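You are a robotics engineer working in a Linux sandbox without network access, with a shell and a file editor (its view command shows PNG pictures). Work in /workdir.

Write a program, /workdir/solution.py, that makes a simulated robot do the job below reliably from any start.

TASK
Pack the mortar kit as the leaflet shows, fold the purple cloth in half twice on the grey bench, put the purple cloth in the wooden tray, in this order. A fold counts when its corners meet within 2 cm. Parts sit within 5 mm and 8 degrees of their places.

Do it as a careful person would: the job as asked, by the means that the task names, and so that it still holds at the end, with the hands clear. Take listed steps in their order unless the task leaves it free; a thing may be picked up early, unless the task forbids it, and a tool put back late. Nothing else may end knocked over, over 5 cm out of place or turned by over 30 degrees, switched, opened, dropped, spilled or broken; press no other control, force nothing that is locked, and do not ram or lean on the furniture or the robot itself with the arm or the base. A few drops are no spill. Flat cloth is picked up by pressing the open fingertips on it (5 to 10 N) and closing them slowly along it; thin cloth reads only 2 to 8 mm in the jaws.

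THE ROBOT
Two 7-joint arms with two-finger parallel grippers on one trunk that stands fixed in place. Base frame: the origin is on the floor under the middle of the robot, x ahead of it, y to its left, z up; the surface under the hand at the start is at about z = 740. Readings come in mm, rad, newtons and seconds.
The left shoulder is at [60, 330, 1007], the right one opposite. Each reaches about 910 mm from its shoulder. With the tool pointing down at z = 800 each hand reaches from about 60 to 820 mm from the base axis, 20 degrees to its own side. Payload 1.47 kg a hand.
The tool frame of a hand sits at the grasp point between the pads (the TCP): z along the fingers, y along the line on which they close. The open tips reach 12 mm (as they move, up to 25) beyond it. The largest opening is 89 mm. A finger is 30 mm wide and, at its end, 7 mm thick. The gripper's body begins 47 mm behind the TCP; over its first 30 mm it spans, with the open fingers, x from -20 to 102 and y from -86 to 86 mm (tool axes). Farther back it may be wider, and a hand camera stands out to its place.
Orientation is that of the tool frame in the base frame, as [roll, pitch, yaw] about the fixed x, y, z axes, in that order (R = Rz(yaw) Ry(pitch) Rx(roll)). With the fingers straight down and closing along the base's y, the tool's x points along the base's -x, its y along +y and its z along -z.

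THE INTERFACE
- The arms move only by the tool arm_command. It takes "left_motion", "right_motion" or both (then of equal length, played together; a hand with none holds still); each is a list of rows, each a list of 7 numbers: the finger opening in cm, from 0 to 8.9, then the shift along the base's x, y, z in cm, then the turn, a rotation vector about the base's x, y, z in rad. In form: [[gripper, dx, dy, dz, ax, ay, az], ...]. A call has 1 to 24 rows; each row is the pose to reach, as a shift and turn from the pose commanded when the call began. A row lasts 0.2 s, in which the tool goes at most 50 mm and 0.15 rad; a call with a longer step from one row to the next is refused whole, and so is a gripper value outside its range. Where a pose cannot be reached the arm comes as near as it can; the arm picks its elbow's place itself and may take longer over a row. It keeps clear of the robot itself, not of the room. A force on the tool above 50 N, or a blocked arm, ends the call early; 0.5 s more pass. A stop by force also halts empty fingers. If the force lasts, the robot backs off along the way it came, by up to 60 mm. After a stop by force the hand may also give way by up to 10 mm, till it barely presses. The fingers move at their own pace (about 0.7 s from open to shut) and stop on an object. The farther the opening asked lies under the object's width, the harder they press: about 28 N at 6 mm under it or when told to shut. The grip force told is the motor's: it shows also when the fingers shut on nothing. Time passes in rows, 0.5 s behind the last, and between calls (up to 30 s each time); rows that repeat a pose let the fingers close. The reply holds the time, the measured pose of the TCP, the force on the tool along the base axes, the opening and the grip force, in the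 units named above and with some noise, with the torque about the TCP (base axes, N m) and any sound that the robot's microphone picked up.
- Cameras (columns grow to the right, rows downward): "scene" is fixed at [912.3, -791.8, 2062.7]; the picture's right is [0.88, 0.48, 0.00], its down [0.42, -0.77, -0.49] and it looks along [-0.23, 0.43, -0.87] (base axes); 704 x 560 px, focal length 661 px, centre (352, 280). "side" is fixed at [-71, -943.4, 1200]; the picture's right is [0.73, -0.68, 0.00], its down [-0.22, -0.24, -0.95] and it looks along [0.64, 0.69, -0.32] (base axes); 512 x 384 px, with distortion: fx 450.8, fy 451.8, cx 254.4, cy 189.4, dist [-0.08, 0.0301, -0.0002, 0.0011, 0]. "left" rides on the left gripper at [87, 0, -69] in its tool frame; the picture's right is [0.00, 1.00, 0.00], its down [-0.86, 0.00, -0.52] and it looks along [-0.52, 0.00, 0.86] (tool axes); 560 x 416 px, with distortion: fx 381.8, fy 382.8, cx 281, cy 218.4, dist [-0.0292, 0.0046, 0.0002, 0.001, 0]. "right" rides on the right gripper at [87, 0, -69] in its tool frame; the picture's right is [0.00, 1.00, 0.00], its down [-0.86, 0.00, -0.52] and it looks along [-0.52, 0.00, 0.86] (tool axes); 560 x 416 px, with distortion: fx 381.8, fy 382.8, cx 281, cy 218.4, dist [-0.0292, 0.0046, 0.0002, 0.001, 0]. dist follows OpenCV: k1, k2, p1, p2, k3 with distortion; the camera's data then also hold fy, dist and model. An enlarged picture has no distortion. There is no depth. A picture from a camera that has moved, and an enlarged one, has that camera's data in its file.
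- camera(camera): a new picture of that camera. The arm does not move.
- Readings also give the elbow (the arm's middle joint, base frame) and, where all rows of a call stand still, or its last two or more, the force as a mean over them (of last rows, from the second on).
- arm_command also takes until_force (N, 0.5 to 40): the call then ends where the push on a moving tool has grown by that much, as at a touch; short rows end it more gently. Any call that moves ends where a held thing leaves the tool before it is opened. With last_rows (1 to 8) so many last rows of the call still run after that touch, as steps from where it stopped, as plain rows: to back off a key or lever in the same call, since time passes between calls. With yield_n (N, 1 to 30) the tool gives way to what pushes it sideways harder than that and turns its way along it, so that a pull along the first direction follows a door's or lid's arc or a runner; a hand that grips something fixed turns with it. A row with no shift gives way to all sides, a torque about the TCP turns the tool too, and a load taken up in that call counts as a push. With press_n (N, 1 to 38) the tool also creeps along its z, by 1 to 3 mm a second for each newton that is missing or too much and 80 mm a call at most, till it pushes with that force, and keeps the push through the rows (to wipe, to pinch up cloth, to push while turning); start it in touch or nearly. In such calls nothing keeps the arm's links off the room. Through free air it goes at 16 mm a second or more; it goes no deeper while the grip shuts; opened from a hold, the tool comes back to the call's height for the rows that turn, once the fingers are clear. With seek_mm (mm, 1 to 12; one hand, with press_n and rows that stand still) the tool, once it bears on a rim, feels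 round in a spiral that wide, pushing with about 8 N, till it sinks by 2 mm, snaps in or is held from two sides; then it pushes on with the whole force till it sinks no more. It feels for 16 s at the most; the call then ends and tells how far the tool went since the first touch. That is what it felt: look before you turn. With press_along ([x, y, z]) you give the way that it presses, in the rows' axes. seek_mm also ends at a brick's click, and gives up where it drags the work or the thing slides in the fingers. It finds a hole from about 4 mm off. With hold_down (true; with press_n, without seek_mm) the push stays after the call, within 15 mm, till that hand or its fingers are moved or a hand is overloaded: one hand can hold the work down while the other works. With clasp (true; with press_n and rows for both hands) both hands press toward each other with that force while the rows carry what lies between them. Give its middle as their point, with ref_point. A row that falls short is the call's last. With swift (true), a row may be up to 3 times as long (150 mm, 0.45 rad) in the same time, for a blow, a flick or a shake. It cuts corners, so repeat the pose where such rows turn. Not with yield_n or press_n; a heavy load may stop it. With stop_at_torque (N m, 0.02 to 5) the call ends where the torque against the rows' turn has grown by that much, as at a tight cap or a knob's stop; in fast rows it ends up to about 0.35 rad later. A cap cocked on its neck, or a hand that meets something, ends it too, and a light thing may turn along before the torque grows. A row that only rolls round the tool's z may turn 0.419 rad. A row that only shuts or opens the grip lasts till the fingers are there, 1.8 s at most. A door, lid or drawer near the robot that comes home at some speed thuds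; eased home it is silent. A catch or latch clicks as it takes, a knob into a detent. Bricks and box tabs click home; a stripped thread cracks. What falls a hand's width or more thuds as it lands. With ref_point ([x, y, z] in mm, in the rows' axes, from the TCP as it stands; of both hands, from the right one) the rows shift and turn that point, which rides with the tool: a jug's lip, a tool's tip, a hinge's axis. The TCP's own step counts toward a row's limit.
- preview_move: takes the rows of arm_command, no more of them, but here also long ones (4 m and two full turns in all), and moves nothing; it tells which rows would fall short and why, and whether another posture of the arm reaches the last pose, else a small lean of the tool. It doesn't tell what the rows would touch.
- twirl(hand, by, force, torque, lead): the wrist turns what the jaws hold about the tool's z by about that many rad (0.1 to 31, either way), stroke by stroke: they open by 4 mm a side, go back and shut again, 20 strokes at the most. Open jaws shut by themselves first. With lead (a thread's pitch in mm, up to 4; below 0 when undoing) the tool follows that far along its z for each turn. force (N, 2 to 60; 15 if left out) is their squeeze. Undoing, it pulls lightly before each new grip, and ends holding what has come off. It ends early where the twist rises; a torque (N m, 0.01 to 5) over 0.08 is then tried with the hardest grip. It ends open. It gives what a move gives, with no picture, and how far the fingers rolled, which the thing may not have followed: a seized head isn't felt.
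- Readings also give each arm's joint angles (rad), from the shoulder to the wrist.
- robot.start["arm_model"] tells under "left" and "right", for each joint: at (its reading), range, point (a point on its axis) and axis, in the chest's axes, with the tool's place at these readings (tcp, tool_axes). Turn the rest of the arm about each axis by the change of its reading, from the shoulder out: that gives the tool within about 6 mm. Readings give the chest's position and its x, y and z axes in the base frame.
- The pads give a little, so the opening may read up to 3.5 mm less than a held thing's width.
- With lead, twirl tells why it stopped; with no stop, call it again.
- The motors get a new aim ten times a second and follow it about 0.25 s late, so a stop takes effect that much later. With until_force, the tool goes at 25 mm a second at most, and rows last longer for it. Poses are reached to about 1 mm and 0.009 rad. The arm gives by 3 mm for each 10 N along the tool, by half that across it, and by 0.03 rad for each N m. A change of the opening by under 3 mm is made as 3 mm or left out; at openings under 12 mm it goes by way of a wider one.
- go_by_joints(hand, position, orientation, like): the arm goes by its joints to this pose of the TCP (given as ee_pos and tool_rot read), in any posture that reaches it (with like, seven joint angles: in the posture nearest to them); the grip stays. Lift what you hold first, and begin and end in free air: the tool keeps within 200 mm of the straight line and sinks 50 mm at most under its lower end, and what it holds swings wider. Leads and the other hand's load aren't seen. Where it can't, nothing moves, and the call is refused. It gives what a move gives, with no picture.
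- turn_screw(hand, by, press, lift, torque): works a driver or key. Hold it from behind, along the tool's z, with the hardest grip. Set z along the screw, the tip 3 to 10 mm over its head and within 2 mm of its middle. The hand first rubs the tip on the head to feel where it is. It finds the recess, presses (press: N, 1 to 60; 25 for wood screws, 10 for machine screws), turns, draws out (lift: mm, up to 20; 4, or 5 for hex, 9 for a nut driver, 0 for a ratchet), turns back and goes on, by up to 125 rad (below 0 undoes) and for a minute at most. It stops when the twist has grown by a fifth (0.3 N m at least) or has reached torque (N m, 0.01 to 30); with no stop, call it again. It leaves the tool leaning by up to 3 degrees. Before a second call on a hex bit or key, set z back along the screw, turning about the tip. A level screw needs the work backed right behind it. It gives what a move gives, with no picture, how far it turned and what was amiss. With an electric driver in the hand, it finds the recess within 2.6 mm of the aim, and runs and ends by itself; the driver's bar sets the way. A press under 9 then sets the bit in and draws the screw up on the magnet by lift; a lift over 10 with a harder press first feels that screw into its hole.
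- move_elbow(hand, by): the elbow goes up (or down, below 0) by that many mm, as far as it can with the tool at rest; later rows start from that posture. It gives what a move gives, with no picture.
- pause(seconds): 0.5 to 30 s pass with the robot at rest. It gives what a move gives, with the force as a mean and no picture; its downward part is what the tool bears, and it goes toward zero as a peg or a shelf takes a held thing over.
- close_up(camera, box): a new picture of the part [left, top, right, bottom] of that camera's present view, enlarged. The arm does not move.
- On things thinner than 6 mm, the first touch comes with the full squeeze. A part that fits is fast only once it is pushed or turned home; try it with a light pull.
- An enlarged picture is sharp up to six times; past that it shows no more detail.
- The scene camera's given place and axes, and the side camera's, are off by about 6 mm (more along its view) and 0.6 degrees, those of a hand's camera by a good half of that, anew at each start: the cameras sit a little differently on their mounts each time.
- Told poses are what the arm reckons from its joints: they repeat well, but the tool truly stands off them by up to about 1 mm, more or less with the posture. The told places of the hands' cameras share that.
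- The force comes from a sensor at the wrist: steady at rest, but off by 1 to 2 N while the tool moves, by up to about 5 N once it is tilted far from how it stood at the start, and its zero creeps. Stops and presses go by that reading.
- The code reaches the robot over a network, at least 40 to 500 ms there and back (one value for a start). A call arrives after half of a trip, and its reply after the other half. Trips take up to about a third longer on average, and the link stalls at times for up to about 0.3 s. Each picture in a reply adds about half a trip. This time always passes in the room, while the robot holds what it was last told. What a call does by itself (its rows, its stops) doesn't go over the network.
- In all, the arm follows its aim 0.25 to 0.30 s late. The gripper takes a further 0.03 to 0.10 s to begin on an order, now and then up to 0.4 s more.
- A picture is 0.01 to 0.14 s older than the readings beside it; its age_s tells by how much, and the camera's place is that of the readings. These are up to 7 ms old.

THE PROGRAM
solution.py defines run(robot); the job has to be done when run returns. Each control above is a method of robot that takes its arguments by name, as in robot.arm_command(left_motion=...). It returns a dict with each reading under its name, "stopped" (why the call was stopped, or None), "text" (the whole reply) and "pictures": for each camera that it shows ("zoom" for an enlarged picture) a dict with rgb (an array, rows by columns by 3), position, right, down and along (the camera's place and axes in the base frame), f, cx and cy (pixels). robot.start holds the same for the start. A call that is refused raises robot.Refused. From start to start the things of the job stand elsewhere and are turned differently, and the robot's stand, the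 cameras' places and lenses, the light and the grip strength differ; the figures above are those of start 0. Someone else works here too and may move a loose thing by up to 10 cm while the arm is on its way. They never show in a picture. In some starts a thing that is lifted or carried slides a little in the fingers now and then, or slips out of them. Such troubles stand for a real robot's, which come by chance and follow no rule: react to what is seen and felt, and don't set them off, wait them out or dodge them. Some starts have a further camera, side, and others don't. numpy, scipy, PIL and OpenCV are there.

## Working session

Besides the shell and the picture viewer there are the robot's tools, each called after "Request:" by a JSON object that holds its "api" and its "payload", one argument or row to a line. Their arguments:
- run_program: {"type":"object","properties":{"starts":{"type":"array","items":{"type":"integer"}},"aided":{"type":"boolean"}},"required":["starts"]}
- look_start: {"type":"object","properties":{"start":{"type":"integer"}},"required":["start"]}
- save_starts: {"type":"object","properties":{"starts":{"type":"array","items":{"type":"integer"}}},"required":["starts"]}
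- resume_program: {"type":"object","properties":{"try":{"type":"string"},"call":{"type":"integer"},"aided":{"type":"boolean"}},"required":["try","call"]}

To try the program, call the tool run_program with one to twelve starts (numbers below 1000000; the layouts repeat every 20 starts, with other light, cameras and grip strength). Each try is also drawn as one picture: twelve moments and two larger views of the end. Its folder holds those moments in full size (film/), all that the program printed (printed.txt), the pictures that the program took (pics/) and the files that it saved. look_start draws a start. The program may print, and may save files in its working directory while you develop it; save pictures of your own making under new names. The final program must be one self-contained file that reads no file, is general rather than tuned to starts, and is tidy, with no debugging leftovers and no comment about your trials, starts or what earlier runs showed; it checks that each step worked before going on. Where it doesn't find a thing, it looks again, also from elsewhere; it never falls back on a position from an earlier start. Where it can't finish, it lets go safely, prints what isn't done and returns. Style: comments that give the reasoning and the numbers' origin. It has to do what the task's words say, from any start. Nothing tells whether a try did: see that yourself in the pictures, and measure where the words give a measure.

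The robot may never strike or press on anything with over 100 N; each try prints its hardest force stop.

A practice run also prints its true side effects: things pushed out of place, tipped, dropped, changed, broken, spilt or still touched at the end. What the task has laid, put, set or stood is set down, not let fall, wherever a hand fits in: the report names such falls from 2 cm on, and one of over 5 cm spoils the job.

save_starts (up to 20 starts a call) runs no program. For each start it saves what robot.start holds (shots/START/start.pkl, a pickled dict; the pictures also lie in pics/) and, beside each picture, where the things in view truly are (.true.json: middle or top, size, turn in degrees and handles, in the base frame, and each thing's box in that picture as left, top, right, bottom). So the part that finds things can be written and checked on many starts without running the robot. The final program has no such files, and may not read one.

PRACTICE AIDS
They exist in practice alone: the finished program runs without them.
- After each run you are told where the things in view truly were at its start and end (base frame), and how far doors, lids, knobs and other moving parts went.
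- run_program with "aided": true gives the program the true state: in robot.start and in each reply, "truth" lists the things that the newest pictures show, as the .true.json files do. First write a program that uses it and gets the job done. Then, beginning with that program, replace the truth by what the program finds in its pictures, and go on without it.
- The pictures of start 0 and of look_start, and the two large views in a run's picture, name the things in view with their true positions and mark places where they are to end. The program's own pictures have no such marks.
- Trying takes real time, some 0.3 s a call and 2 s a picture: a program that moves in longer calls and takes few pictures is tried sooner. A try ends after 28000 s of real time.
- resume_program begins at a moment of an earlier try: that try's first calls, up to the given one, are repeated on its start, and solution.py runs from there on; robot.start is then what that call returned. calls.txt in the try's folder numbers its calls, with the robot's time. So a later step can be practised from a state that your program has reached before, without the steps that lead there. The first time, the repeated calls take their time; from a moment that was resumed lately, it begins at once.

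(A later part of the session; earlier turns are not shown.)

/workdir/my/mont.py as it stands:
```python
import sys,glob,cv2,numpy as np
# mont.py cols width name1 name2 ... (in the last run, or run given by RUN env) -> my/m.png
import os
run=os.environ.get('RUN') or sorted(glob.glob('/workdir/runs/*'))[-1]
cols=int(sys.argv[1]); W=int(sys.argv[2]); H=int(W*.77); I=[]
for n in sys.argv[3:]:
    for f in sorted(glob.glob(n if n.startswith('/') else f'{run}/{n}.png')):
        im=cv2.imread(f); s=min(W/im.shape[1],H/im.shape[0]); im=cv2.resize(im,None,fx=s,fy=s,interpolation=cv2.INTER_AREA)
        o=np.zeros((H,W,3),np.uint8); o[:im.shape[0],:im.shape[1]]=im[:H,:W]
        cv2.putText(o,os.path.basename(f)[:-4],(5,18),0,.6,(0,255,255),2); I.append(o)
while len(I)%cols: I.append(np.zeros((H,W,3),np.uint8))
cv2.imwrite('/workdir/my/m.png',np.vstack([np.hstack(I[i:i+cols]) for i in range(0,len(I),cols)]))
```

View /workdir/my/m.png

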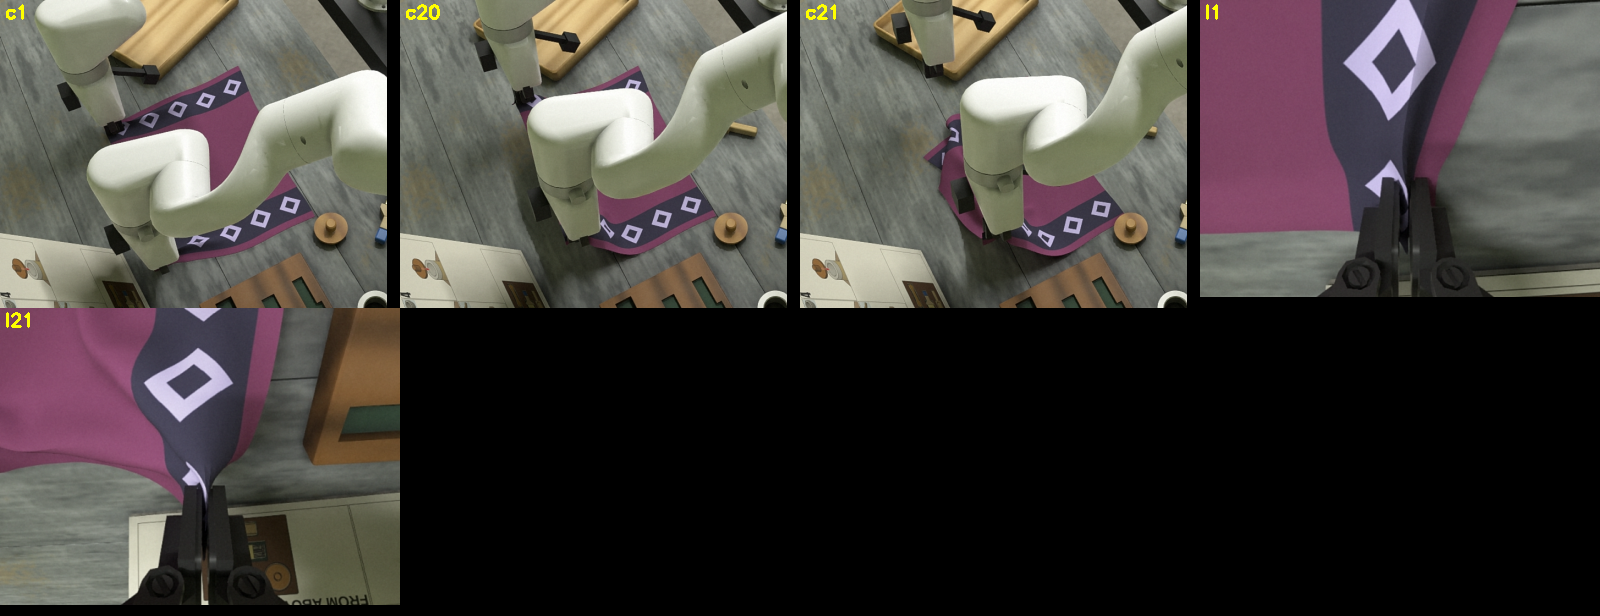

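```bash
cd /workdir
cat > exp/base.py <<'E'
import numpy as np, cv2, pickle, time
from scipy.spatial.transform import Rotation as Rot
def tool(yaw,lx=0.0,ly=0.0):
    # yaw: azimuth of the camera side; (lx,ly): degrees by which the fingers point toward +x, +y
    return Rot.from_rotvec([ly,-lx,0],degrees=True)*Rot.from_euler('z',yaw,degrees=True)*Rot.from_euler('x',180,degrees=True)
def log(*a):
    with open('log.txt','a') as f: print(*a,file=f)
TIP=np.array([0,0,25.])
def unit(v): return np.array(v)/np.linalg.norm(v)
def az(v): return np.degrees(np.arctan2(v[1],v[0]))
class Rig:
    # positions are those of the shut fingertips
    def __init__(s,robot):
        s.robot=robot; s.st=robot.start; s.open={'left':88.8,'right':88.8}
        s.ori={'left':np.array([-180.,0,0]),'right':np.array([180.,0,0])}
        if 'arm_model' not in s.st or s.st['t']>0:
          for h in s.ori:
                z=s.R(h).apply([0,0,1]); a=np.degrees(np.arccos(-z[2])); l=z[:2]/max(np.linalg.norm(z[:2]),1e-9)*a
                x=(Rot.from_rotvec([l[1],-l[0],0],degrees=True).inv()*s.R(h)).apply([1,0,0]); y=az(x)
                j7=np.degrees(s.st[h+'_joint angles'][6])*(1 if h=='left' else -1)
                y+=360*round((j7-y)/360)
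                s.ori[h]=np.r_[y,l]
                w=s.st[h+'_gripper_width']; s.open[h]=w if s.st[h+'_grasp_force']<5 else 0
        s.n=0
    def p(s,h): return np.array(s.st[h+'_ee_pos'])+s.R(h).apply(TIP)
    def R(s,h): return Rot.from_euler('xyz',s.st[h+'_tool_rot'])
    def path(s,paths,**kw):
        # paths: hand -> rows of [x,y,z,yaw,lx,ly,open]
        base={h:(np.array(s.st[h+'_ee_pos']),s.R(h)) for h in paths}
        n=len(next(iter(paths.values())))
        for i in range(0,n,24):
            a={}
            for h,P in paths.items():
                p0,R0=base[h]; rows=[]
                for v in P[i:i+24]:
                    R=tool(*v[3:6]); p=np.array(v[:3])-R.apply(TIP)
                    rows.append([float(np.clip(v[6]/10,0,8.9)),*((p-p0)/10),*(R*R0.inv()).as_rotvec()])
                a[h+'_motion']=rows; base[h]=(p,R); s.open[h]=v[6]; s.ori[h]=np.array(v[3:6])
            s.st=s.robot.arm_command(**a,**kw); s.n+=1
            if s.st['stopped']:
                if 'as much as was asked' not in s.st['stopped']: log('STOP',s.st['stopped'][:90])
                break
        return s.st
    def now(s,h): return np.r_[s.p(h),s.ori[h],s.open[h]]
    def go(s,step=40,rows=1,kw={},**T):
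        A={};n=rows
        for h,t in T.items():
            a=s.now(h)
            b=np.r_[t.get('p',a[:3])+np.array(t.get('d',[0,0,0])),t.get('yaw',a[3]),t.get('lean',a[4:6]),t.get('open',a[6])]
            n=max(n,int(np.linalg.norm(b[:3]-a[:3])/step)+1,int(np.linalg.norm(b[3:6]-a[3:6])/7.3)+1)
            A[h]=(a,b)
        return s.path({h:np.linspace(a,b,n+1)[1:] for h,(a,b) in A.items()},**kw)
    def say(s,tag,*H):
        t=s.st; log(f"[{s.n}] {tag}",*[f"{h[0]}: p={np.round(s.p(h)).astype(int).tolist()} F={np.round(t[h+'_force']).astype(int).tolist()} w={t[h+'_gripper_width']}" for h in H or ('left','right')])
    def shot(s,name,cam='scene',box=None):
        r=s.robot.camera(camera=cam) if box is None else s.robot.close_up(camera=cam,box=[int(b) for b in box]); s.n+=1
        p=next(iter(r['pictures'].values())); cv2.imwrite(name+'.png',p['rgb'][:,:,::-1])
        s.T={t['name']:t for t in r.get('truth',[])}
        return p
    def corners(s,tag='',cam='scene',box=None):
        s.shot(tag,cam,box); c=s.T['purple cloth']; C=np.array(c['own_corners']); log(tag,C.astype(int).tolist(),'top',c['top_z'],'open',c.get('lies_open'),{k:v for k,v in c.items() if k not in('name','centre','corners','top_z','own_corners','lies_open','box')}); return C
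    def pinch(s,shift,force=7,n=6):
        for h in shift:
            s.go(step=2,kw=dict(until_force=3),**{h:dict(d=[0,0,-20])})
        P={}
        for h in shift:
            a=s.now(h); b=a.copy(); b[:3]+=shift[h]; b[6]=0
            P[h]=np.r_[[a]*4,np.linspace(a,b,n+1)[1:],[b]*3]
        s.path(P,press_n=force)
        s.say('pinched',*shift)
def proj(p,X):
    d=np.array(X,float)-p['position']; z=d@p['along']
    return np.stack([p['cx']+p['f']*(d@p['right'])/z,p['cy']+p['f']*(d@p['down'])/z],-1)
def boxof(p,X,m=20):
    u=proj(p,X); c=(u.min(0)+u.max(0))/2; h=max((u.max(0)-u.min(0))/2/[1.257,1])+m
    H,W=p['rgb'].shape[:2]
    return [max(0,c[0]-h*1.257),max(0,c[1]-h),min(W,c[0]+h*1.257),min(H,c[1]+h)]
KEY={376.1:0,419.1:1,388.4:2,395.3:3,402.0:4,490.0:5,450.5:6,422.9:7,364.7:8,433.8:9,395.4:10,407.1:11,406.1:12,464.7:13,406.4:14,404.9:15,475.1:16,425.0:17,430.6:18,381.0:19}
def layout(robot):
    x,y,z=robot.start['left_ee_pos']
    L={0:(376,109,1066),1:(419,196,1056),2:(388,49,1093),3:(395,241,1089),4:(402,230,1086),5:(490,443,1054),6:(450,287,989),7:(423,188,1035),8:(365,285,1093),9:(434,163,1063),10:(395,241.5,1093),11:(407,220,1047),12:(406,223,1086.6),13:(465,441,1019),14:(406,222,1074),15:(405,225,1086.8),16:(475,271,1001),17:(425,321,1042),18:(431,169,995),19:(381,262,1073)}
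    return min(L,key=lambda k:np.linalg.norm(np.array(L[k])-[x,y,z]))
E
cat > exp/e3.py <<'E'
V={6:dict(mode='y',W=24,a=0,lean=45),10:dict(mode='x',W=24,a=0,lean=45),18:dict(mode='d',W=26,a=0,lean=45),4:dict(mode='y',W=24,a=0,lean=0)}
def run(robot):
    g=Rig(robot); sc=robot.start['pictures']['scene']; v=V[layout(robot)]; log(v)
    C=g.corners('c0'); box=boxof(sc,np.r_[C,C+[0,0,100]])
    ex=unit(C[1]-C[0]); ey=unit(C[3]-C[0]); a=az(ex); W=v['W']
    inw={'right':ey,'left':-ey}; K={'right':C[1],'left':C[2]}; N={'right':C[0],'left':C[3]}
    if v['mode']=='y':
        ia,ib=v['a'],W/2+6; Y={'right':180+a,'left':-180+a}; sh={h:inw[h]*W/2 for h in K}
    if v['mode']=='x':
        ia,ib=W/2+6,8; Y={'right':90+a,'left':-90+a}; sh={h:-ex*W/2+inw[h]*2 for h in K}
    if v['mode']=='d':
        ia=ib=(W/2+12)*.707; Y={'right':45+a,'left':-45+a}; sh={h:(-ex+inw[h])*W/2*.707 for h in K}
    P={h:K[h]-ex*ia+inw[h]*ib for h in K}
    g.go(**{h:dict(p=[*P[h][:2],840],yaw=Y[h],open=W) for h in P})
    g.go(**{h:dict(p=[*P[h][:2],750]) for h in P})
    g.pinch(sh)
    g.corners('c1',box=box); g.shot('l1','left')
    P={h:g.p(h) for h in P}
    Q={h:N[h]+ex*((K[h]-P[h])@ex)+inw[h]*((P[h]-K[h])@inw[h]) for h in P}
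    if v['mode']!='y': Q={h:Q[h]-ex*W/2 for h in P}
    def pt(h,t):
        s=(1-np.cos(np.pi*t))/2
        p=P[h]*(1-s)+Q[h]*s; p[2]=742+100*np.sin(np.pi*t)+14*t
        return np.r_[p,Y[h],v['lean']*t,0,0]
    for k,(t0,t1) in enumerate([(0,.5),(.5,1)]):
        g.path({h:[pt(h,t) for t in np.linspace(t0,t1,13)[1:]] for h in P}); g.say('arc')
        g.corners('c2%d'%k,box=box)
    g.shot('l2','left')
    g.go(rows=4,**{h:dict(open=24) for h in P})
    g.corners('c3',box=box)
    g.go(**{h:dict(d=[-30,0,60]) for h in P})
    g.go(left=dict(p=[400,250,950],lean=[0,0],open=89),right=dict(p=[*((C[0]+C[3])/2+[0,-0,0])[:2]+[70,-170],990],yaw=-90,lean=[0,0],open=89))
    C=g.corners('c4',box=box); g.shot('r4','right'); log('gaps',np.round(C[1]-C[0]),np.round(C[2]-C[3]))
E
cat exp/base.py exp/e3.py > solution.py
```

```text
(no output)
```

Request:
{"api": "run_program", "payload": {
  "starts": [6,10,18,4],
  "aided": true
}}

```text
start 6: the program ran to its end; ended at 34 s after 20 calls; force stops 1, the hardest at 50 N; side effects: none; picture: runs/006_start6/film.png
truly, at the start (base frame, mm): brass mortar middle [443.0, 528.0, 762.0], turned 106.0 degrees; cup sieve middle [362.0, 335.0, 754.0], turned 52.0 degrees; knobbed cover middle [364.0, 215.0, 754.0], turned 81.0 degrees; brass pestle middle [261.0, 411.0, 751.0], turned 87.0 degrees; small brush middle [271.0, 239.0, 747.0], turned -108.0 degrees; powder scoop middle [305.0, 0.0, 748.0], turned 89.0 degrees; purple cloth middle [527.0, -30.0, 741.0], its own corners [[366.0, -204.0, 741.0], [648.0, -226.0, 741.0], [682.0, 136.0, 741.0], [399.0, 158.0, 741.0]], 100% lying open; grey bench top [570.0, 0.0, 740.0], turned -90.0 degrees; wipe tray top [541.0, -392.0, 745.0], turned -88.0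 degrees; kit board middle [537.0, 328.0, 754.0], turned -90.0 degrees; kit leaflet middle [786.0, 255.0, 873.0], turned -93.0 degrees
truly, at the end (base frame, mm): brass mortar middle [443.0, 528.0, 762.0], turned 106.0 degrees; cup sieve middle [362.0, 335.0, 754.0], turned 52.0 degrees; knobbed cover middle [364.0, 215.0, 754.0], turned 81.0 degrees; brass pestle middle [261.0, 411.0, 751.0], turned 87.0 degrees; small brush middle [271.0, 239.0, 747.0], turned -108.0 degrees; powder scoop middle [305.0, 0.0, 748.0], turned 89.0 degrees; purple cloth middle [454.0, -56.0, 745.0], its own corners [[298.0, -191.0, 741.0], [355.0, -196.0, 743.0], [641.0, -7.0, 741.0], [427.0, 147.0, 741.0]], 65% lying open; grey bench top [570.0, 0.0, 740.0], turned -90.0 degrees; wipe tray top [541.0, -392.0, 745.0], turned -88.0 degrees; kit board middle [537.0, 328.0, 754.0], turned -90.0 degrees; wooden tray middle [541.0, -392.0, 755.0], turned -88.0 degrees; kit leaflet middle [792.0, 255.0, 873.0], turned -92.0 degrees

start 10: the program ran to its end; ended at 33 s after 20 calls; force stops 0; side effects: none; picture: runs/006_start10/film.png
truly, at the start (base frame, mm): brass mortar middle [491.0, 503.0, 762.0], turned 29.0 degrees; cup sieve middle [357.0, 312.0, 754.0], turned -93.0 degrees; knobbed cover middle [399.0, 228.0, 754.0], turned 104.0 degrees; brass pestle middle [344.0, 501.0, 751.0], turned -179.0 degrees; small brush middle [277.0, 216.0, 747.0], turned -86.0 degrees; powder scoop middle [311.0, 83.0, 748.0], turned 82.0 degrees; purple cloth middle [524.0, -45.0, 741.0], its own corners [[366.0, -222.0, 741.0], [649.0, -238.0, 741.0], [675.0, 124.0, 741.0], [393.0, 140.0, 741.0]], 100% lying open; grey bench top [570.0, -50.0, 740.0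], turned -90.0 degrees; wipe tray top [448.0, -408.0, 745.0], turned -102.0 degrees; kit board middle [537.0, 278.0, 754.0], turned -90.0 degrees; wooden tray middle [448.0, -408.0, 755.0], turned -102.0 degrees
truly, at the end (base frame, mm): brass mortar middle [491.0, 503.0, 762.0], turned 29.0 degrees; cup sieve middle [357.0, 312.0, 754.0], turned -93.0 degrees; knobbed cover middle [399.0, 228.0, 754.0], turned 104.0 degrees; brass pestle middle [344.0, 501.0, 751.0], turned -179.0 degrees; small brush middle [277.0, 216.0, 747.0], turned -86.0 degrees; powder scoop middle [311.0, 83.0, 748.0], turned 82.0 degrees; purple cloth middle [528.0, -45.0, 741.0], its own corners [[372.0, -223.0, 741.0], [651.0, -236.0, 741.0], [676.0, 121.0, 741.0], [397.0, 140.0, 741.0]], 100% lying open; grey bench top [570.0, -50.0, 740.0], turned -90.0 degrees; wipe tray top [448.0, -408.0, 745.0], turned -102.0 degrees; kit board middle [537.0, 278.0, 754.0], turned -90.0 degrees; wooden tray middle [448.0, -408.0, 755.0], turned -102.0 degrees; kit leaflet middle [803.0, 294.0, 873.0], turned -95.0 degrees

start 18: the program ran to its end; ended at 28 s after 19 calls; force stops 0; side effects: none; picture: runs/006_start18/film.png
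truly, at the start (base frame, mm): brass mortar middle [508.0, 440.0, 762.0], turned -49.0 degrees; cup sieve middle [313.0, 455.0, 754.0], turned 15.0 degrees; knobbed cover middle [275.0, 67.0, 754.0], turned 180.0 degrees; brass pestle middle [352.0, 337.0, 751.0], turned 118.0 degrees; small brush middle [373.0, 164.0, 747.0], turned -122.0 degrees; powder scoop middle [304.0, -77.0, 748.0], turned -157.0 degrees; purple cloth middle [515.0, -119.0, 741.0], its own corners [[357.0, -295.0, 741.0], [639.0, -313.0, 741.0], [667.0, 50.0, 741.0], [384.0, 67.0, 741.0]], 100% lying open; grey bench top [570.0, -100.0, 740.0], turned -90.0 degrees; wipe tray top [411.0, -502.0, 745.0], turned -66.0 degrees; kit board middle [537.0, 228.0, 754.0], turned -90.0 degrees; kit leaflet middle [753.0, 283.0, 873.0], turned -94.0 degrees
truly, at the end (base frame, mm): brass mortar middle [508.0, 440.0, 762.0], turned -49.0 degrees; cup sieve middle [313.0, 455.0, 754.0], turned 15.0 degrees; knobbed cover middle [275.0, 67.0, 754.0], turned 180.0 degrees; brass pestle middle [352.0, 337.0, 751.0], turned 118.0 degrees; small brush middle [373.0, 164.0, 747.0], turned -122.0 degrees; powder scoop middle [304.0, -77.0, 748.0], turned -157.0 degrees; purple cloth middle [456.0, -154.0, 744.0], its own corners [[282.0, -276.0, 741.0], [380.0, -296.0, 744.0], [641.0, -92.0, 741.0], [422.0, 53.0, 741.0]], 71% lying open; grey bench top [570.0, -100.0, 740.0], turned -90.0 degrees; wipe tray top [411.0, -502.0, 745.0], turned -66.0 degrees; kit board middle [537.0, 228.0, 754.0], turned -90.0 degrees; wooden tray middle [411.0, -502.0, 755.0], turned -66.0 degrees; kit leaflet middle [756.0, 287.0, 873.0], turned -93.0 degrees

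start 4: the program ran to its end; ended at 32 s after 20 calls; force stops 0; side effects: none; picture: runs/006_start4/film.png
truly, at the start (base frame, mm): brass mortar middle [533.0, 458.0, 762.0], turned 109.0 degrees; cup sieve middle [337.0, 235.0, 754.0], turned -91.0 degrees; knobbed cover middle [378.0, 127.0, 754.0], turned -105.0 degrees; brass pestle middle [368.0, 399.0, 751.0], turned 16.0 degrees; small brush middle [279.0, 122.0, 747.0], turned 77.0 degrees; powder scoop middle [337.0, -7.0, 748.0], turned 92.0 degrees; purple cloth middle [531.0, -132.0, 741.0], its own corners [[360.0, -297.0, 741.0], [640.0, -333.0, 741.0], [694.0, 25.0, 741.0], [413.0, 63.0, 741.0]], 100% lying open; grey bench top [570.0, -100.0, 740.0], turned -90.0 degrees; wipe tray top [475.0, -450.0, 745.0], turned -80.0 degrees; kit board middle [537.0, 228.0, 754.0], turned -90.0 degrees; wooden tray middle [475.0, -450.0, 755.0], turned -80.0 degrees
truly, at the end (base frame, mm): brass mortar middle [533.0, 458.0, 762.0], turned 109.0 degrees; cup sieve middle [337.0, 235.0, 754.0], turned -91.0 degrees; knobbed cover middle [378.0, 127.0, 754.0], turned -105.0 degrees; brass pestle middle [368.0, 399.0, 751.0], turned 16.0 degrees; small brush middle [279.0, 122.0, 747.0], turned 77.0 degrees; powder scoop middle [337.0, -7.0, 748.0], turned 92.0 degrees; purple cloth middle [456.0, -158.0, 745.0], its own corners [[284.0, -274.0, 741.0], [337.0, -284.0, 743.0], [643.0, -129.0, 742.0], [453.0, 48.0, 741.0]], 66% lying open; grey bench top [570.0, -100.0, 740.0], turned -90.0 degrees; wipe tray top [475.0, -450.0, 745.0], turned -80.0 degrees; kit board middle [537.0, 228.0, 754.0], turned -90.0 degrees; wooden tray middle [475.0, -450.0, 755.0], turned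 -80.0 degrees; kit leaflet middle [798.0, 249.0, 873.0], turned -86.0 degrees
```

```bash
cd /workdir; L=""; for r in $(ls -d /workdir/runs/* | tail -4); do cat $r/log.txt | cut -c1-170; L="$L $r/l1.png $r/l2.png $r/c4.png $r/r4.png"; done; python3 my/mont.py 4 400 $L
```

```text
{'mode': 'x', 'W': 24, 'a': 0, 'lean': 45}
c0 [[366, -222, 741], [649, -238, 741], [675, 124, 741], [393, 140, 741]] top 742.0 open 1.0 {}
[6] pinched r: p=[623, -226, 741] F=[1, -1, 7] w=0.0 l: p=[647, 115, 741] F=[2, 0, 6] w=0.0
c1 [[372, -223, 741], [648, -237, 741], [669, 122, 741], [397, 140, 741]] top 742.0 open 1.0 {}
[9] arc l: p=[524, 122, 843] F=[0, 0, 0] w=0.0 r: p=[499, -219, 843] F=[0, 0, 0] w=0.0
c20 [[372, -223, 741], [651, -236, 741], [676, 121, 741], [397, 140, 741]] top 743.0 open 1.0 {}
[11] arc l: p=[408, 128, 756] F=[0, 0, 0] w=0.0 r: p=[382, -213, 757] F=[0, 0, 0] w=0.0
c21 [[372, -223, 741], [651, -236, 741], [676, 121, 741], [397, 140, 741]] top 743.0 open 1.0 {}
c3 [[372, -223, 741], [651, -236, 741], [676, 121, 741], [397, 140, 741]] top 743.0 open 1.0 {}
c4 [[372, -223, 741], [651, -236, 741], [676, 121, 741], [397, 140, 741]] top 743.0 open 1.0 {}
gaps [279. -13.   0.] [279. -19.   0.]
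{'mode': 'd', 'W': 26, 'a': 0, 'lean': 45}
c0 [[357, -295, 741], [639, -313, 741], [667, 50, 741], [384, 67, 741]] top 742.0 open 1.0 {}
[6] pinched r: p=[617, -286, 741] F=[0, -1, 8] w=2.3 l: p=[640, 25, 741] F=[1, 1, 7] w=0.0
c1 [[362, -297, 741], [625, -294, 741], [648, 30, 741], [390, 65, 741]] top 750.0 open 1.0 {}
[9] arc l: p=[514, 32, 843] F=[0, 0, 0] w=0.0 r: p=[491, -278, 845] F=[0, 0, 0] w=2.3
c20 [[307, -286, 741], [499, -281, 837], [678, -34, 741], [417, 60, 741]] top 857.0 open 0.88 {}
[11] arc l: p=[394, 40, 756] F=[0, 0, 1] w=0.0 r: p=[370, -273, 759] F=[-1, -2, 8] w=2.9
c21 [[287, -284, 741], [380, -280, 760], [641, -92, 741], [422, 53, 741]] top 775.0 open 0.71 {}
c3 [[283, -276, 741], [386, -288, 760], [641, -92, 741], [422, 53, 741]] top 773.0 open 0.71 {}
c4 [[282, -276, 741], [380, -296, 744], [641, -92, 741], [422, 53, 741]] top 769.0 open 0.71 {}
gaps [ 98. -20.   3.] [ 219. -145.    0.]
{'mode': 'y', 'W': 24, 'a': 0, 'lean': 0}
c0 [[360, -297, 741], [640, -333, 741], [694, 25, 741], [413, 63, 741]] top 742.0 open 1.0 {}
[6] pinched r: p=[646, -305, 739] F=[0, -2, 6] w=7.9 l: p=[692, -4, 741] F=[0, 2, 7] w=0.4
c1 [[367, -300, 741], [637, -321, 741], [692, 1, 740], [419, 61, 741]] top 753.0 open 1.0 {}
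[9] arc l: p=[547, 15, 843] F=[0, 0, 0] w=0.4 r: p=[502, -285, 844] F=[0, 0, 0] w=1.9
c20 [[307, -280, 741], [480, -286, 830], [704, -64, 743], [448, 55, 741]] top 853.0 open 0.85 {}
[11] arc l: p=[408, 34, 756] F=[0, 0, 0] w=0.4 r: p=[362, -268, 757] F=[0, 0, 0] w=1.9
c21 [[284, -274, 741], [341, -277, 747], [643, -129, 742], [453, 48, 741]] top 770.0 open 0.66 {}
c3 [[284, -274, 741], [337, -284, 743], [643, -129, 742], [453, 48, 741]] top 770.0 open 0.66 {}
c4 [[284, -274, 741], [337, -284, 743], [643, -129, 742], [453, 48, 741]] top 770.0 open 0.66 {}
gaps [ 53. -10.   2.] [ 190. -177.    1.]
{'mode': 'y', 'W': 24, 'a': 0, 'lean': 45}
c0 [[366, -204, 741], [648, -226, 741], [682, 136, 741], [399, 158, 741]] top 742.0 open 1.0 {}
STOP stopped in row 3 (left hand): the force on the tool passed its limit at 50 N (the readings
[6] pinched r: p=[653, -197, 741] F=[0, -2, 7] w=7.6 l: p=[679, 106, 750] F=[-2, 0, 4] w=0.0
c1 [[374, -210, 741], [646, -213, 741], [684, 134, 741], [401, 153, 741]] top 750.0 open 1.0 {}
[9] arc l: p=[539, 117, 846] F=[0, 0, 0] w=0.0 r: p=[507, -184, 844] F=[0, 0, 0] w=2.2
c20 [[319, -197, 741], [495, -188, 822], [691, 63, 743], [422, 152, 741]] top 845.0 open 0.86 {}
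[11] arc l: p=[397, 128, 756] F=[0, 0, 0] w=0.0 r: p=[368, -174, 758] F=[1, -2, 6] w=2.2
c21 [[299, -191, 741], [362, -186, 743], [641, -7, 741], [427, 147, 741]] top 770.0 open 0.65 {}
c3 [[298, -191, 741], [355, -196, 743], [641, -7, 741], [427, 147, 741]] top 769.0 open 0.65 {}
c4 [[298, -191, 741], [355, -196, 743], [641, -7, 741], [427, 147, 741]] top 769.0 open 0.65 {}
gaps [57. -5.  2.] [ 214. -154.    0.]
```

View /workdir/my/m.png

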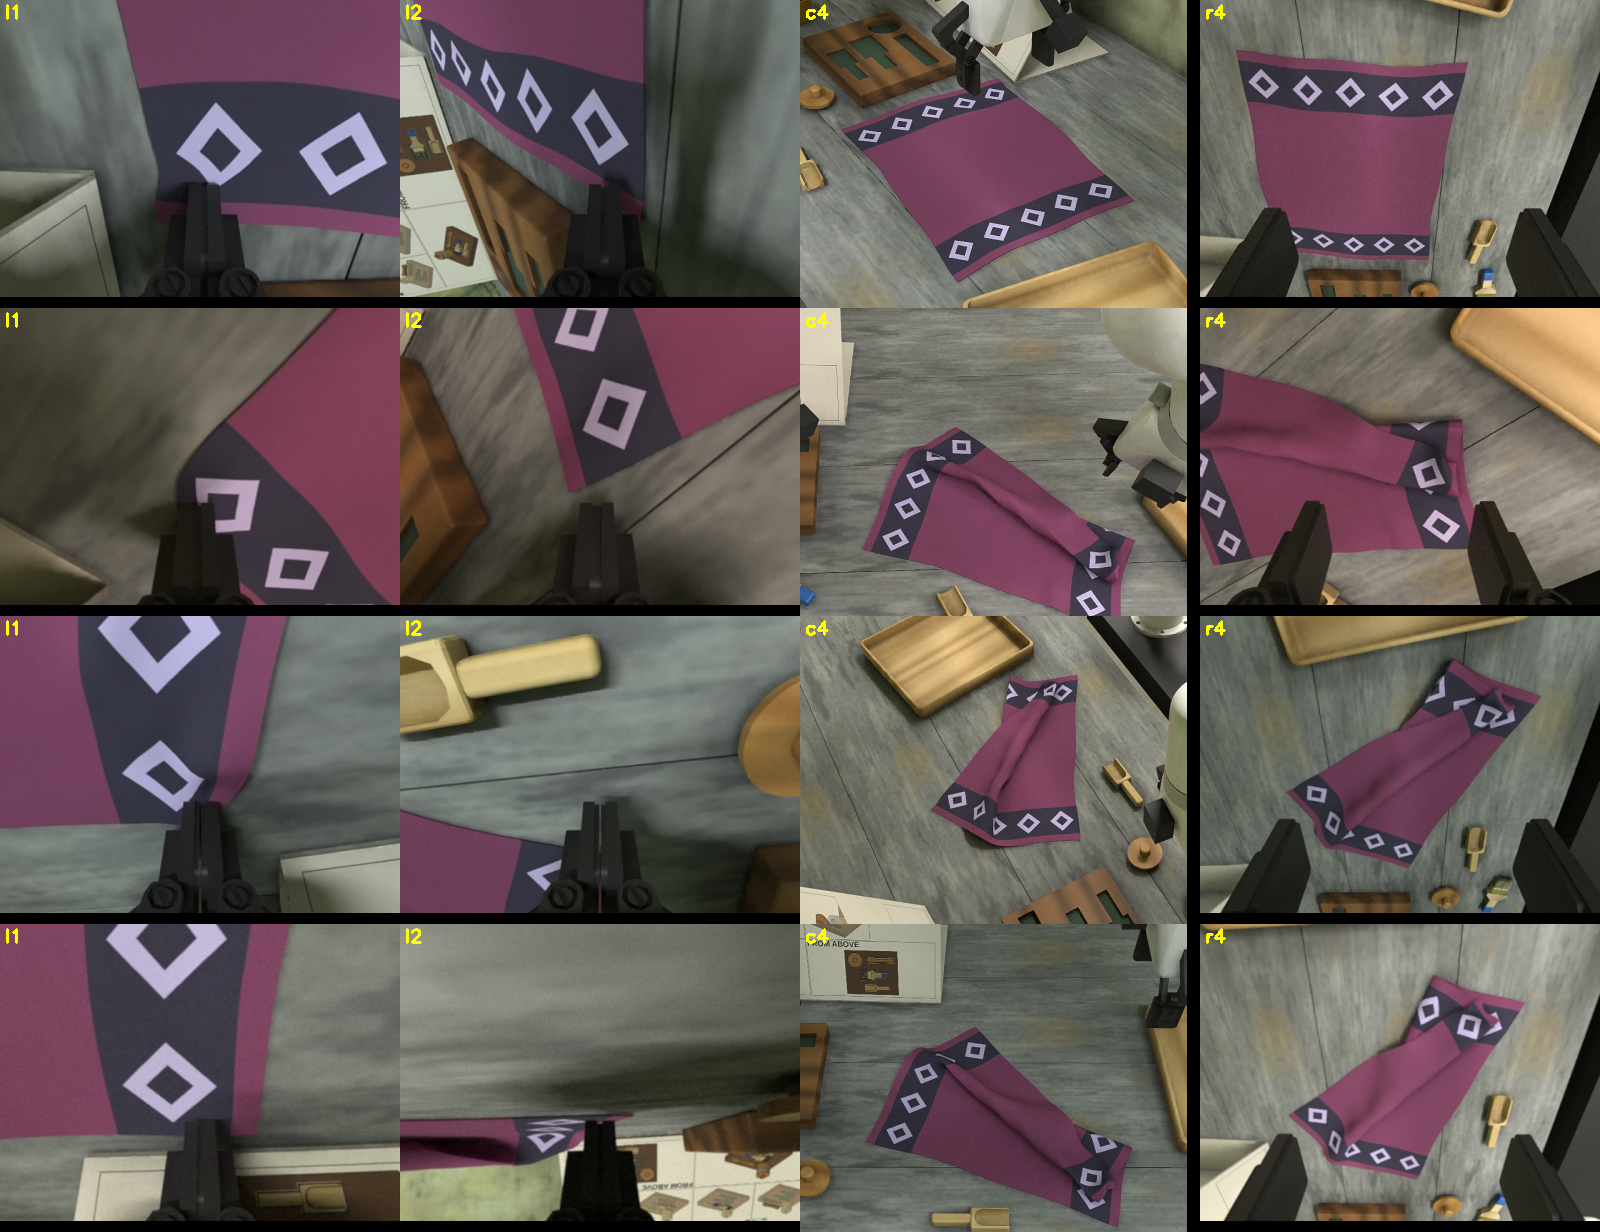

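```bash
cd /workdir
cat > exp/cl.py <<'E'
def frame(C):
    ex=unit(C[1]-C[0]+C[2]-C[3]); ex[2]=0; ey=np.array([-ex[1],ex[0],0]); return ex,ey
def drag(g,C,back,W=44):
    ex,ey=frame(C); a=az(ex)
    P={'right':C[0]+ex*35+ey*35,'left':C[3]+ex*35-ey*35}; Y={'right':90+a,'left':-90+a}
    g.go(**{h:dict(p=[*P[h][:2],840],yaw=Y[h],open=W) for h in P})
    g.go(**{h:dict(p=[*P[h][:2],752]) for h in P})
    for h in P: g.go(step=2,kw=dict(until_force=2),**{h:dict(d=[0,0,-20])})
    A={}
    for h in P:
        a=g.now(h); b=a.copy(); b[:3]-=ex*back; A[h]=np.r_[[a]*3,np.linspace(a,b,11)[1:]]
    g.path(A,press_n=4); g.say('dragged')
    g.go(**{h:dict(d=[0,0,60]) for h in P})
def tri(P,Q,H,t,r=0.12):
    # triangular path with a rounded top
    u=abs(2*t-1); u=u if u>r else (u*u/r+r)/2
    p=P*(1-t)+Q*t; p[2]+=H*(1-u); return p
def fold1(g,C,v,box):
    ex,ey=frame(C); a=az(ex); W=v['W']
    inw={'right':ey,'left':-ey}; K={'right':C[1],'left':C[2]}; N={'right':C[0],'left':C[3]}
    ia,ib=W/2+v.get('a',7),v.get('b',15); Y={'right':90+a,'left':-90+a}; sh={h:-ex*W/2*v.get('sh',1) for h in K}
    P={h:K[h]-ex*ia+inw[h]*ib for h in K}
    g.go(**{h:dict(p=[*P[h][:2],800],yaw=Y[h],open=W) for h in P})
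    g.go(**{h:dict(p=[*P[h][:2],752]) for h in P})
    g.pinch(sh,force=v.get('F',7))
    g.corners('c1',box=box); g.shot('l1','left')
    P={h:g.p(h)+inw[h]*v.get('slack',2) for h in P}
    Q={h:N[h]+ex*v['end']+inw[h]*(ib+v.get('slack',2))+[0,0,v['z']] for h in P}
    for k,(t0,t1) in enumerate([(0,.5),(.5,1)]):
        g.path({h:[np.r_[tri(P[h],Q[h],v['H'],t),Y[h],v['lean']*t,0,0] for t in np.linspace(t0,t1,13)[1:]] for h in P}); g.say('arc')
        g.corners('c2%d'%k,box=box)
    g.shot('l2','left')
    g.go(rows=4,**{h:dict(open=v['O'],d=-ex*v.get('od',0)) for h in P})
    g.corners('c3',box=box); g.shot('l3','left')
    g.go(step=10,**{h:dict(d=-ex*v['sweep'][0]+[0,0,v['sweep'][1]]) for h in P})
    g.go(**{h:dict(d=[0,0,60]) for h in P})
def overview(g,C,tag,box):
    c=C.mean(0)
    g.go(left=dict(p=[400,300,950],lean=[0,0],open=89),right=dict(p=[c[0],c[1]+90,990],yaw=90,lean=[0,15],open=89))
    C=g.corners('c'+tag,box=box); g.shot('r'+tag,'right'); return C
E
cat > exp/e4.py <<'E'
V={1:dict(W=44,lean=30,H=115,end=25,z=12,O=24,sweep=(40,10)),
   3:dict(W=36,lean=0,H=115,end=25,z=10,O=24,sweep=(50,0)),
   15:dict(W=44,lean=30,H=115,end=25,z=12,O=24,sweep=(40,10),a=0),
   16:dict(W=44,lean=30,H=115,end=25,z=12,O=24,sweep=(40,10),a=3,b=25,sh=0)}
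def run(robot):
    g=Rig(robot); sc=robot.start['pictures']['scene']; v=V[layout(robot)]; log(v)
    C=g.corners('c0'); box=boxof(sc,np.r_[C,C+[-80,0,100]])
    drag(g,C,45); C=g.corners('cd',box=box)
    fold1(g,C,v,box)
    C=overview(g,C,'4',box); log('gaps',np.round(C[1]-C[0]),np.round(C[2]-C[3]))
E
cat exp/base.py exp/cl.py exp/e4.py > solution.py
cat > my/last.sh <<'E'
# last.sh width names... : logs + montage for all starts of the last run_program call
cd /workdir; P=$(ls -d runs/* | tail -1 | sed 's/_.*//'); W=$1; shift; L=""
for r in $(ls -d /workdir/${P}_* | sort -V); do echo "== $r"; grep -E "${G:-.}" $r/log.txt | cut -c1-${CUT:-150}; for n in "$@"; do if [ -f $r/$n.png ]; then L="$L $r/$n.png"; else L="$L /workdir/my/blank.png"; fi; done; done
[ $# -gt 0 ] && python3 my/mont.py ${COLS:-$#} $W $L
E
python3 -c "
import cv2,numpy as np; cv2.imwrite('/workdir/my/blank.png',np.zeros((40,50,3),np.uint8))"
```

```text
(no output)
```

Request:
{"api": "run_program", "payload": {
  "starts": [1,3,15,16],
  "aided": true
}}

```text
start 1: the program ran to its end; ended at 49 s after 28 calls; force stops 0; side effects: none; picture: runs/007_start1/film.png
truly, at the start (base frame, mm): brass mortar middle [526.0, 528.0, 762.0], turned -14.0 degrees; cup sieve middle [450.0, 276.0, 754.0], turned 8.0 degrees; knobbed cover middle [378.0, 105.0, 754.0], turned 73.0 degrees; brass pestle middle [371.0, 436.0, 751.0], turned -60.0 degrees; small brush middle [315.0, 214.0, 747.0], turned 116.0 degrees; powder scoop middle [346.0, -62.0, 748.0], turned -166.0 degrees; purple cloth middle [565.0, -69.0, 741.0], its own corners [[407.0, -245.0, 741.0], [689.0, -263.0, 741.0], [717.0, 100.0, 741.0], [434.0, 117.0, 741.0]], 100% lying open; grey bench top [620.0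, -50.0, 740.0], turned -90.0 degrees; wipe tray top [612.0, -449.0, 745.0], turned -116.0 degrees; wooden tray middle [612.0, -449.0, 755.0], turned -116.0 degrees; kit board middle [587.0, 278.0, 754.0], turned -90.0 degrees
truly, at the end (base frame, mm): brass mortar middle [526.0, 528.0, 762.0], turned -14.0 degrees; cup sieve middle [450.0, 276.0, 754.0], turned 8.0 degrees; knobbed cover middle [336.0, 119.0, 754.0], turned 63.0 degrees; brass pestle middle [371.0, 436.0, 751.0], turned -60.0 degrees; small brush middle [315.0, 214.0, 747.0], turned 116.0 degrees; powder scoop middle [338.0, -62.0, 748.0], turned -164.0 degrees; purple cloth middle [473.0, -48.0, 745.0], its own corners [[380.0, -242.0, 741.0], [625.0, -159.0, 741.0], [430.0, 117.0, 756.0], [385.0, 120.0, 741.0]], 61% lying open; grey bench top [620.0, -50.0, 740.0], turned -90.0 degrees; wipe tray top [612.0, -449.0, 745.0], turned -116.0 degrees; kit board middle [587.0, 278.0, 754.0], turned -90.0 degrees

start 3: the program ran to its end; ended at 45 s after 28 calls; force stops 0; side effects: none; picture: runs/007_start3/film.png
truly, at the start (base frame, mm): brass mortar middle [375.0, 322.0, 762.0], turned 92.0 degrees; cup sieve middle [344.0, 179.0, 754.0], turned 82.0 degrees; knobbed cover middle [440.0, 198.0, 754.0], turned 95.0 degrees; brass pestle middle [414.0, 492.0, 751.0], turned 23.0 degrees; small brush middle [299.0, 288.0, 747.0], turned -96.0 degrees; powder scoop middle [352.0, -54.0, 748.0], turned 166.0 degrees; purple cloth middle [565.0, -69.0, 741.0], its own corners [[406.0, -246.0, 741.0], [689.0, -263.0, 741.0], [717.0, 99.0, 741.0], [434.0, 117.0, 741.0]], 100% lying open; grey bench top [620.0, -50.0, 740.0], turned -90.0 degrees; wipe tray top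 [592.0, -436.0, 745.0], turned -105.0 degrees; kit board middle [587.0, 278.0, 754.0], turned -90.0 degrees
truly, at the end (base frame, mm): brass mortar middle [375.0, 322.0, 762.0], turned 92.0 degrees; cup sieve middle [344.0, 179.0, 754.0], turned 82.0 degrees; knobbed cover middle [440.0, 198.0, 754.0], turned 95.0 degrees; brass pestle middle [414.0, 492.0, 751.0], turned 23.0 degrees; small brush middle [299.0, 288.0, 747.0], turned -96.0 degrees; powder scoop middle [340.0, -53.0, 748.0], turned 167.0 degrees; purple cloth middle [524.0, -67.0, 741.0], its own corners [[370.0, -244.0, 741.0], [643.0, -258.0, 741.0], [673.0, 100.0, 741.0], [394.0, 118.0, 741.0]], 100% lying open; grey bench top [620.0, -50.0, 740.0], turned -90.0 degrees; wipe tray top [592.0, -436.0, 745.0], turned -105.0 degrees; kit board middle [587.0, 278.0, 754.0], turned -90.0 degrees; kit leaflet middle [813.0, 338.0, 873.0], turned -90.0 degrees

start 15: the program ran to its end; ended at 44 s after 28 calls; force stops 0; side effects: none; picture: runs/007_start15/film.png
truly, at the start (base frame, mm): brass mortar middle [337.0, 468.0, 762.0], turned -6.0 degrees; cup sieve middle [515.0, 455.0, 754.0], turned 116.0 degrees; knobbed cover middle [415.0, 151.0, 754.0], turned 178.0 degrees; brass pestle middle [416.0, 332.0, 751.0], turned 128.0 degrees; small brush middle [305.0, 149.0, 747.0], turned 94.0 degrees; powder scoop middle [379.0, 33.0, 748.0], turned 115.0 degrees; purple cloth middle [564.0, -79.0, 741.0], its own corners [[403.0, -253.0, 741.0], [685.0, -274.0, 741.0], [718.0, 87.0, 741.0], [436.0, 108.0, 741.0]], 100% lying open; grey bench top [620.0, -50.0, 740.0], turned -90.0 degrees; wipe tray top [545.0, -454.0, 745.0], turned -119.0 degrees; kit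 board middle [587.0, 278.0, 754.0], turned -90.0 degrees; wooden tray middle [545.0, -454.0, 755.0], turned -119.0 degrees
truly, at the end (base frame, mm): brass mortar middle [337.0, 468.0, 762.0], turned -6.0 degrees; cup sieve middle [515.0, 455.0, 754.0], turned 116.0 degrees; knobbed cover middle [415.0, 151.0, 754.0], turned 178.0 degrees; brass pestle middle [416.0, 332.0, 751.0], turned 128.0 degrees; small brush middle [305.0, 149.0, 747.0], turned 94.0 degrees; powder scoop middle [365.0, 34.0, 748.0], turned 108.0 degrees; purple cloth middle [439.0, -69.0, 744.0], its own corners [[357.0, -248.0, 741.0], [358.0, -242.0, 757.0], [393.0, 107.0, 760.0], [395.0, 111.0, 741.0]], 51% lying open; grey bench top [620.0, -50.0, 740.0], turned -90.0 degrees; wipe tray top [545.0, -454.0, 745.0], turned -119.0 degrees; kit board middle [587.0, 278.0, 754.0], turned -90.0 degrees

start 16: the program ran to its end; ended at 49 s after 28 calls; force stops 0; side effects: none; picture: runs/007_start16/film.png
truly, at the start (base frame, mm): brass mortar middle [458.0, 472.0, 762.0], turned -68.0 degrees; cup sieve middle [437.0, 280.0, 754.0], turned 90.0 degrees; knobbed cover middle [346.0, 174.0, 754.0], turned 167.0 degrees; brass pestle middle [378.0, 336.0, 751.0], turned 83.0 degrees; small brush middle [292.0, 335.0, 747.0], turned 119.0 degrees; powder scoop middle [369.0, 0.0, 748.0], turned -2.0 degrees; purple cloth middle [578.0, -48.0, 741.0], its own corners [[411.0, -216.0, 741.0], [692.0, -248.0, 741.0], [738.0, 113.0, 741.0], [457.0, 144.0, 741.0]], 100% lying open; grey bench top [620.0, -50.0, 740.0], turned -90.0 degrees; wipe tray top [618.0, -420.0, 745.0], turned -105.0 degrees; kit board middle [587.0, 278.0, 754.0], turned -90.0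 degrees; kit leaflet middle [803.0, 382.0, 873.0], turned -86.0 degrees; wooden tray middle [618.0, -420.0, 755.0], turned -105.0 degrees
truly, at the end (base frame, mm): brass mortar middle [458.0, 472.0, 762.0], turned -68.0 degrees; cup sieve middle [437.0, 280.0, 754.0], turned 90.0 degrees; knobbed cover middle [346.0, 174.0, 754.0], turned 167.0 degrees; brass pestle middle [378.0, 336.0, 751.0], turned 83.0 degrees; small brush middle [292.0, 335.0, 747.0], turned 119.0 degrees; powder scoop middle [361.0, 1.0, 748.0], turned -1.0 degrees; purple cloth middle [464.0, -49.0, 744.0], its own corners [[411.0, -240.0, 741.0], [358.0, -193.0, 761.0], [412.0, 141.0, 754.0], [433.0, 121.0, 741.0]], 59% lying open; grey bench top [620.0, -50.0, 740.0], turned -90.0 degrees; wipe tray top [618.0, -420.0, 745.0], turned -105.0 degrees; kit board middle [587.0, 278.0, 754.0], turned -90.0 degrees; kit leaflet middle [803.0, 382.0, 873.0], turned -86.0 degrees
```

```bash
bash /workdir/my/last.sh 380 l1 l2 l3 r4
```

```text
== /workdir/runs/007_start1
{'W': 44, 'lean': 30, 'H': 115, 'end': 25, 'z': 12, 'O': 24, 'sweep': (40, 10)}
c0 [[407, -245, 741], [689, -263, 741], [717, 100, 741], [434, 117, 741]] top 742.0 open 1.0 {}
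[6] dragged l: p=[424, 82, 740] F=[1, 0, 4] w=44.1 r: p=[402, -209, 740] F=[1, 0, 5] w=43.7
cd [[363, -242, 741], [646, -260, 741], [673, 103, 741], [390, 119, 741]] top 742.0 open 1.0 {}
[13] pinched r: p=[600, -241, 741] F=[1, 0, 7] w=0.0 l: p=[624, 90, 741] F=[0, 0, 8] w=2.3
c1 [[370, -241, 741], [613, -256, 741], [643, 103, 741], [400, 121, 741]] top 757.0 open 0.92 {}
[16] arc l: p=[516, 96, 850] F=[0, 0, 0] w=2.3 r: p=[491, -235, 850] F=[0, 0, 0] w=0.0
c20 [[378, -242, 741], [648, -179, 741], [532, 109, 841], [385, 120, 741]] top 863.0 open 0.72 {}
[18] arc l: p=[414, 101, 753] F=[0, 0, 0] w=2.3 r: p=[389, -226, 752] F=[0, -1, 0] w=0.0
c21 [[380, -242, 741], [625, -159, 741], [432, 113, 751], [385, 120, 741]] top 769.0 open 0.61 {}
c3 [[380, -242, 741], [625, -159, 741], [433, 116, 757], [385, 120, 741]] top 769.0 open 0.61 {}
c4 [[380, -242, 741], [625, -159, 741], [430, 117, 756], [385, 120, 741]] top 769.0 open 0.61 {}
gaps [245.  83.   0.] [45. -3. 15.]
== /workdir/runs/007_start3
{'W': 36, 'lean': 0, 'H': 115, 'end': 25, 'z': 10, 'O': 24, 'sweep': (50, 0)}
c0 [[406, -246, 741], [689, -263, 741], [717, 99, 741], [434, 117, 741]] top 742.0 open 1.0 {}
[6] dragged l: p=[424, 82, 740] F=[1, 0, 4] w=44.0 r: p=[401, -210, 740] F=[2, 0, 3] w=44.4
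cd [[363, -242, 741], [646, -260, 741], [673, 103, 741], [390, 118, 741]] top 742.0 open 1.0 {}
[13] pinched r: p=[608, -242, 741] F=[2, -1, 6] w=0.0 l: p=[632, 91, 741] F=[2, 0, 6] w=0.0
c1 [[371, -244, 741], [645, -258, 741], [671, 102, 741], [398, 119, 741]] top 743.0 open 1.0 {}
[16] arc l: p=[520, 95, 849] F=[0, 0, 0] w=0.0 r: p=[495, -234, 848] F=[0, 0, 0] w=0.0
c20 [[370, -244, 741], [643, -258, 741], [673, 100, 741], [394, 118, 741]] top 751.0 open 1.0 {}
[18] arc l: p=[414, 100, 751] F=[0, 0, 0] w=0.0 r: p=[389, -226, 751] F=[0, 0, 0] w=0.0
c21 [[370, -244, 741], [643, -258, 741], [673, 100, 741], [394, 118, 741]] top 751.0 open 1.0 {}
c3 [[370, -244, 741], [643, -258, 741], [673, 100, 741], [394, 118, 741]] top 751.0 open 1.0 {}
c4 [[370, -244, 741], [643, -258, 741], [673, 100, 741], [394, 118, 741]] top 751.0 open 1.0 {}
gaps [273. -14.   0.] [279. -18.   0.]
== /workdir/runs/007_start15
{'W': 44, 'lean': 30, 'H': 115, 'end': 25, 'z': 12, 'O': 24, 'sweep': (40, 10), 'a': 0}
c0 [[403, -253, 741], [685, -274, 741], [718, 87, 741], [436, 108, 741]] top 742.0 open 1.0 {}
[6] dragged l: p=[425, 74, 741] F=[2, 0, 5] w=43.9 r: p=[398, -217, 740] F=[2, 0, 4] w=43.6
cd [[359, -249, 741], [641, -271, 741], [675, 91, 741], [392, 111, 741]] top 742.0 open 1.0 {}
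[13] pinched r: p=[602, -253, 741] F=[2, 0, 6] w=6.5 l: p=[633, 78, 743] F=[2, -1, 7] w=6.5
c1 [[365, -249, 741], [604, -265, 741], [636, 90, 741], [398, 112, 741]] top 757.0 open 0.94 {}
[16] arc l: p=[521, 85, 849] F=[0, 0, 0] w=2.5 r: p=[490, -242, 849] F=[0, 0, 0] w=2.5
c20 [[358, -248, 741], [489, -253, 850], [521, 96, 848], [394, 111, 741]] top 866.0 open 0.54 {}
[18] arc l: p=[416, 92, 753] F=[1, 0, 0] w=2.5 r: p=[385, -234, 753] F=[0, 0, 0] w=2.5
c21 [[357, -248, 741], [384, -245, 753], [417, 104, 753], [394, 111, 741]] top 768.0 open 0.47 {}
c3 [[357, -248, 741], [387, -246, 764], [434, 104, 745], [395, 111, 741]] top 765.0 open 0.47 {}
c4 [[357, -248, 741], [358, -242, 757], [393, 107, 760], [395, 111, 741]] top 767.0 open 0.51 {}
gaps [ 1.  6. 16.] [-2. -4. 19.]
== /workdir/runs/007_start16
{'W': 44, 'lean': 30, 'H': 115, 'end': 25, 'z': 12, 'O': 24, 'sweep': (40, 10), 'a': 3, 'b': 25, 'sh': 0}
c0 [[411, -216, 741], [692, -248, 741], [738, 113, 741], [457, 144, 741]] top 742.0 open 1.0 {}
[6] dragged l: p=[446, 111, 740] F=[1, 0, 4] w=44.5 r: p=[406, -180, 740] F=[2, 0, 4] w=44.1
cd [[367, -210, 741], [649, -244, 741], [696, 117, 741], [414, 147, 741]] top 742.0 open 1.0 {}
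[13] pinched r: p=[629, -214, 741] F=[-1, 2, 7] w=2.1 l: p=[671, 94, 741] F=[0, 0, 8] w=2.5
c1 [[414, -242, 741], [641, -230, 741], [674, 114, 741], [434, 121, 741]] top 767.0 open 0.89 {}
[16] arc l: p=[551, 106, 849] F=[0, 0, 0] w=2.5 r: p=[510, -201, 850] F=[1, 1, 1] w=2.1
c20 [[414, -242, 741], [521, -213, 838], [554, 127, 850], [433, 121, 741]] top 863.0 open 0.49 {}
[18] arc l: p=[436, 118, 754] F=[1, 0, 0] w=2.5 r: p=[395, -185, 754] F=[1, 1, 1] w=2.1
c21 [[411, -240, 741], [410, -199, 756], [439, 138, 756], [433, 121, 741]] top 769.0 open 0.49 {}
c3 [[411, -240, 741], [417, -191, 756], [443, 136, 760], [433, 121, 741]] top 771.0 open 0.54 {}
c4 [[411, -240, 741], [358, -193, 761], [412, 141, 754], [433, 121, 741]] top 770.0 open 0.59 {}
gaps [-53.  47.  20.] [-21.  20.  13.]
```

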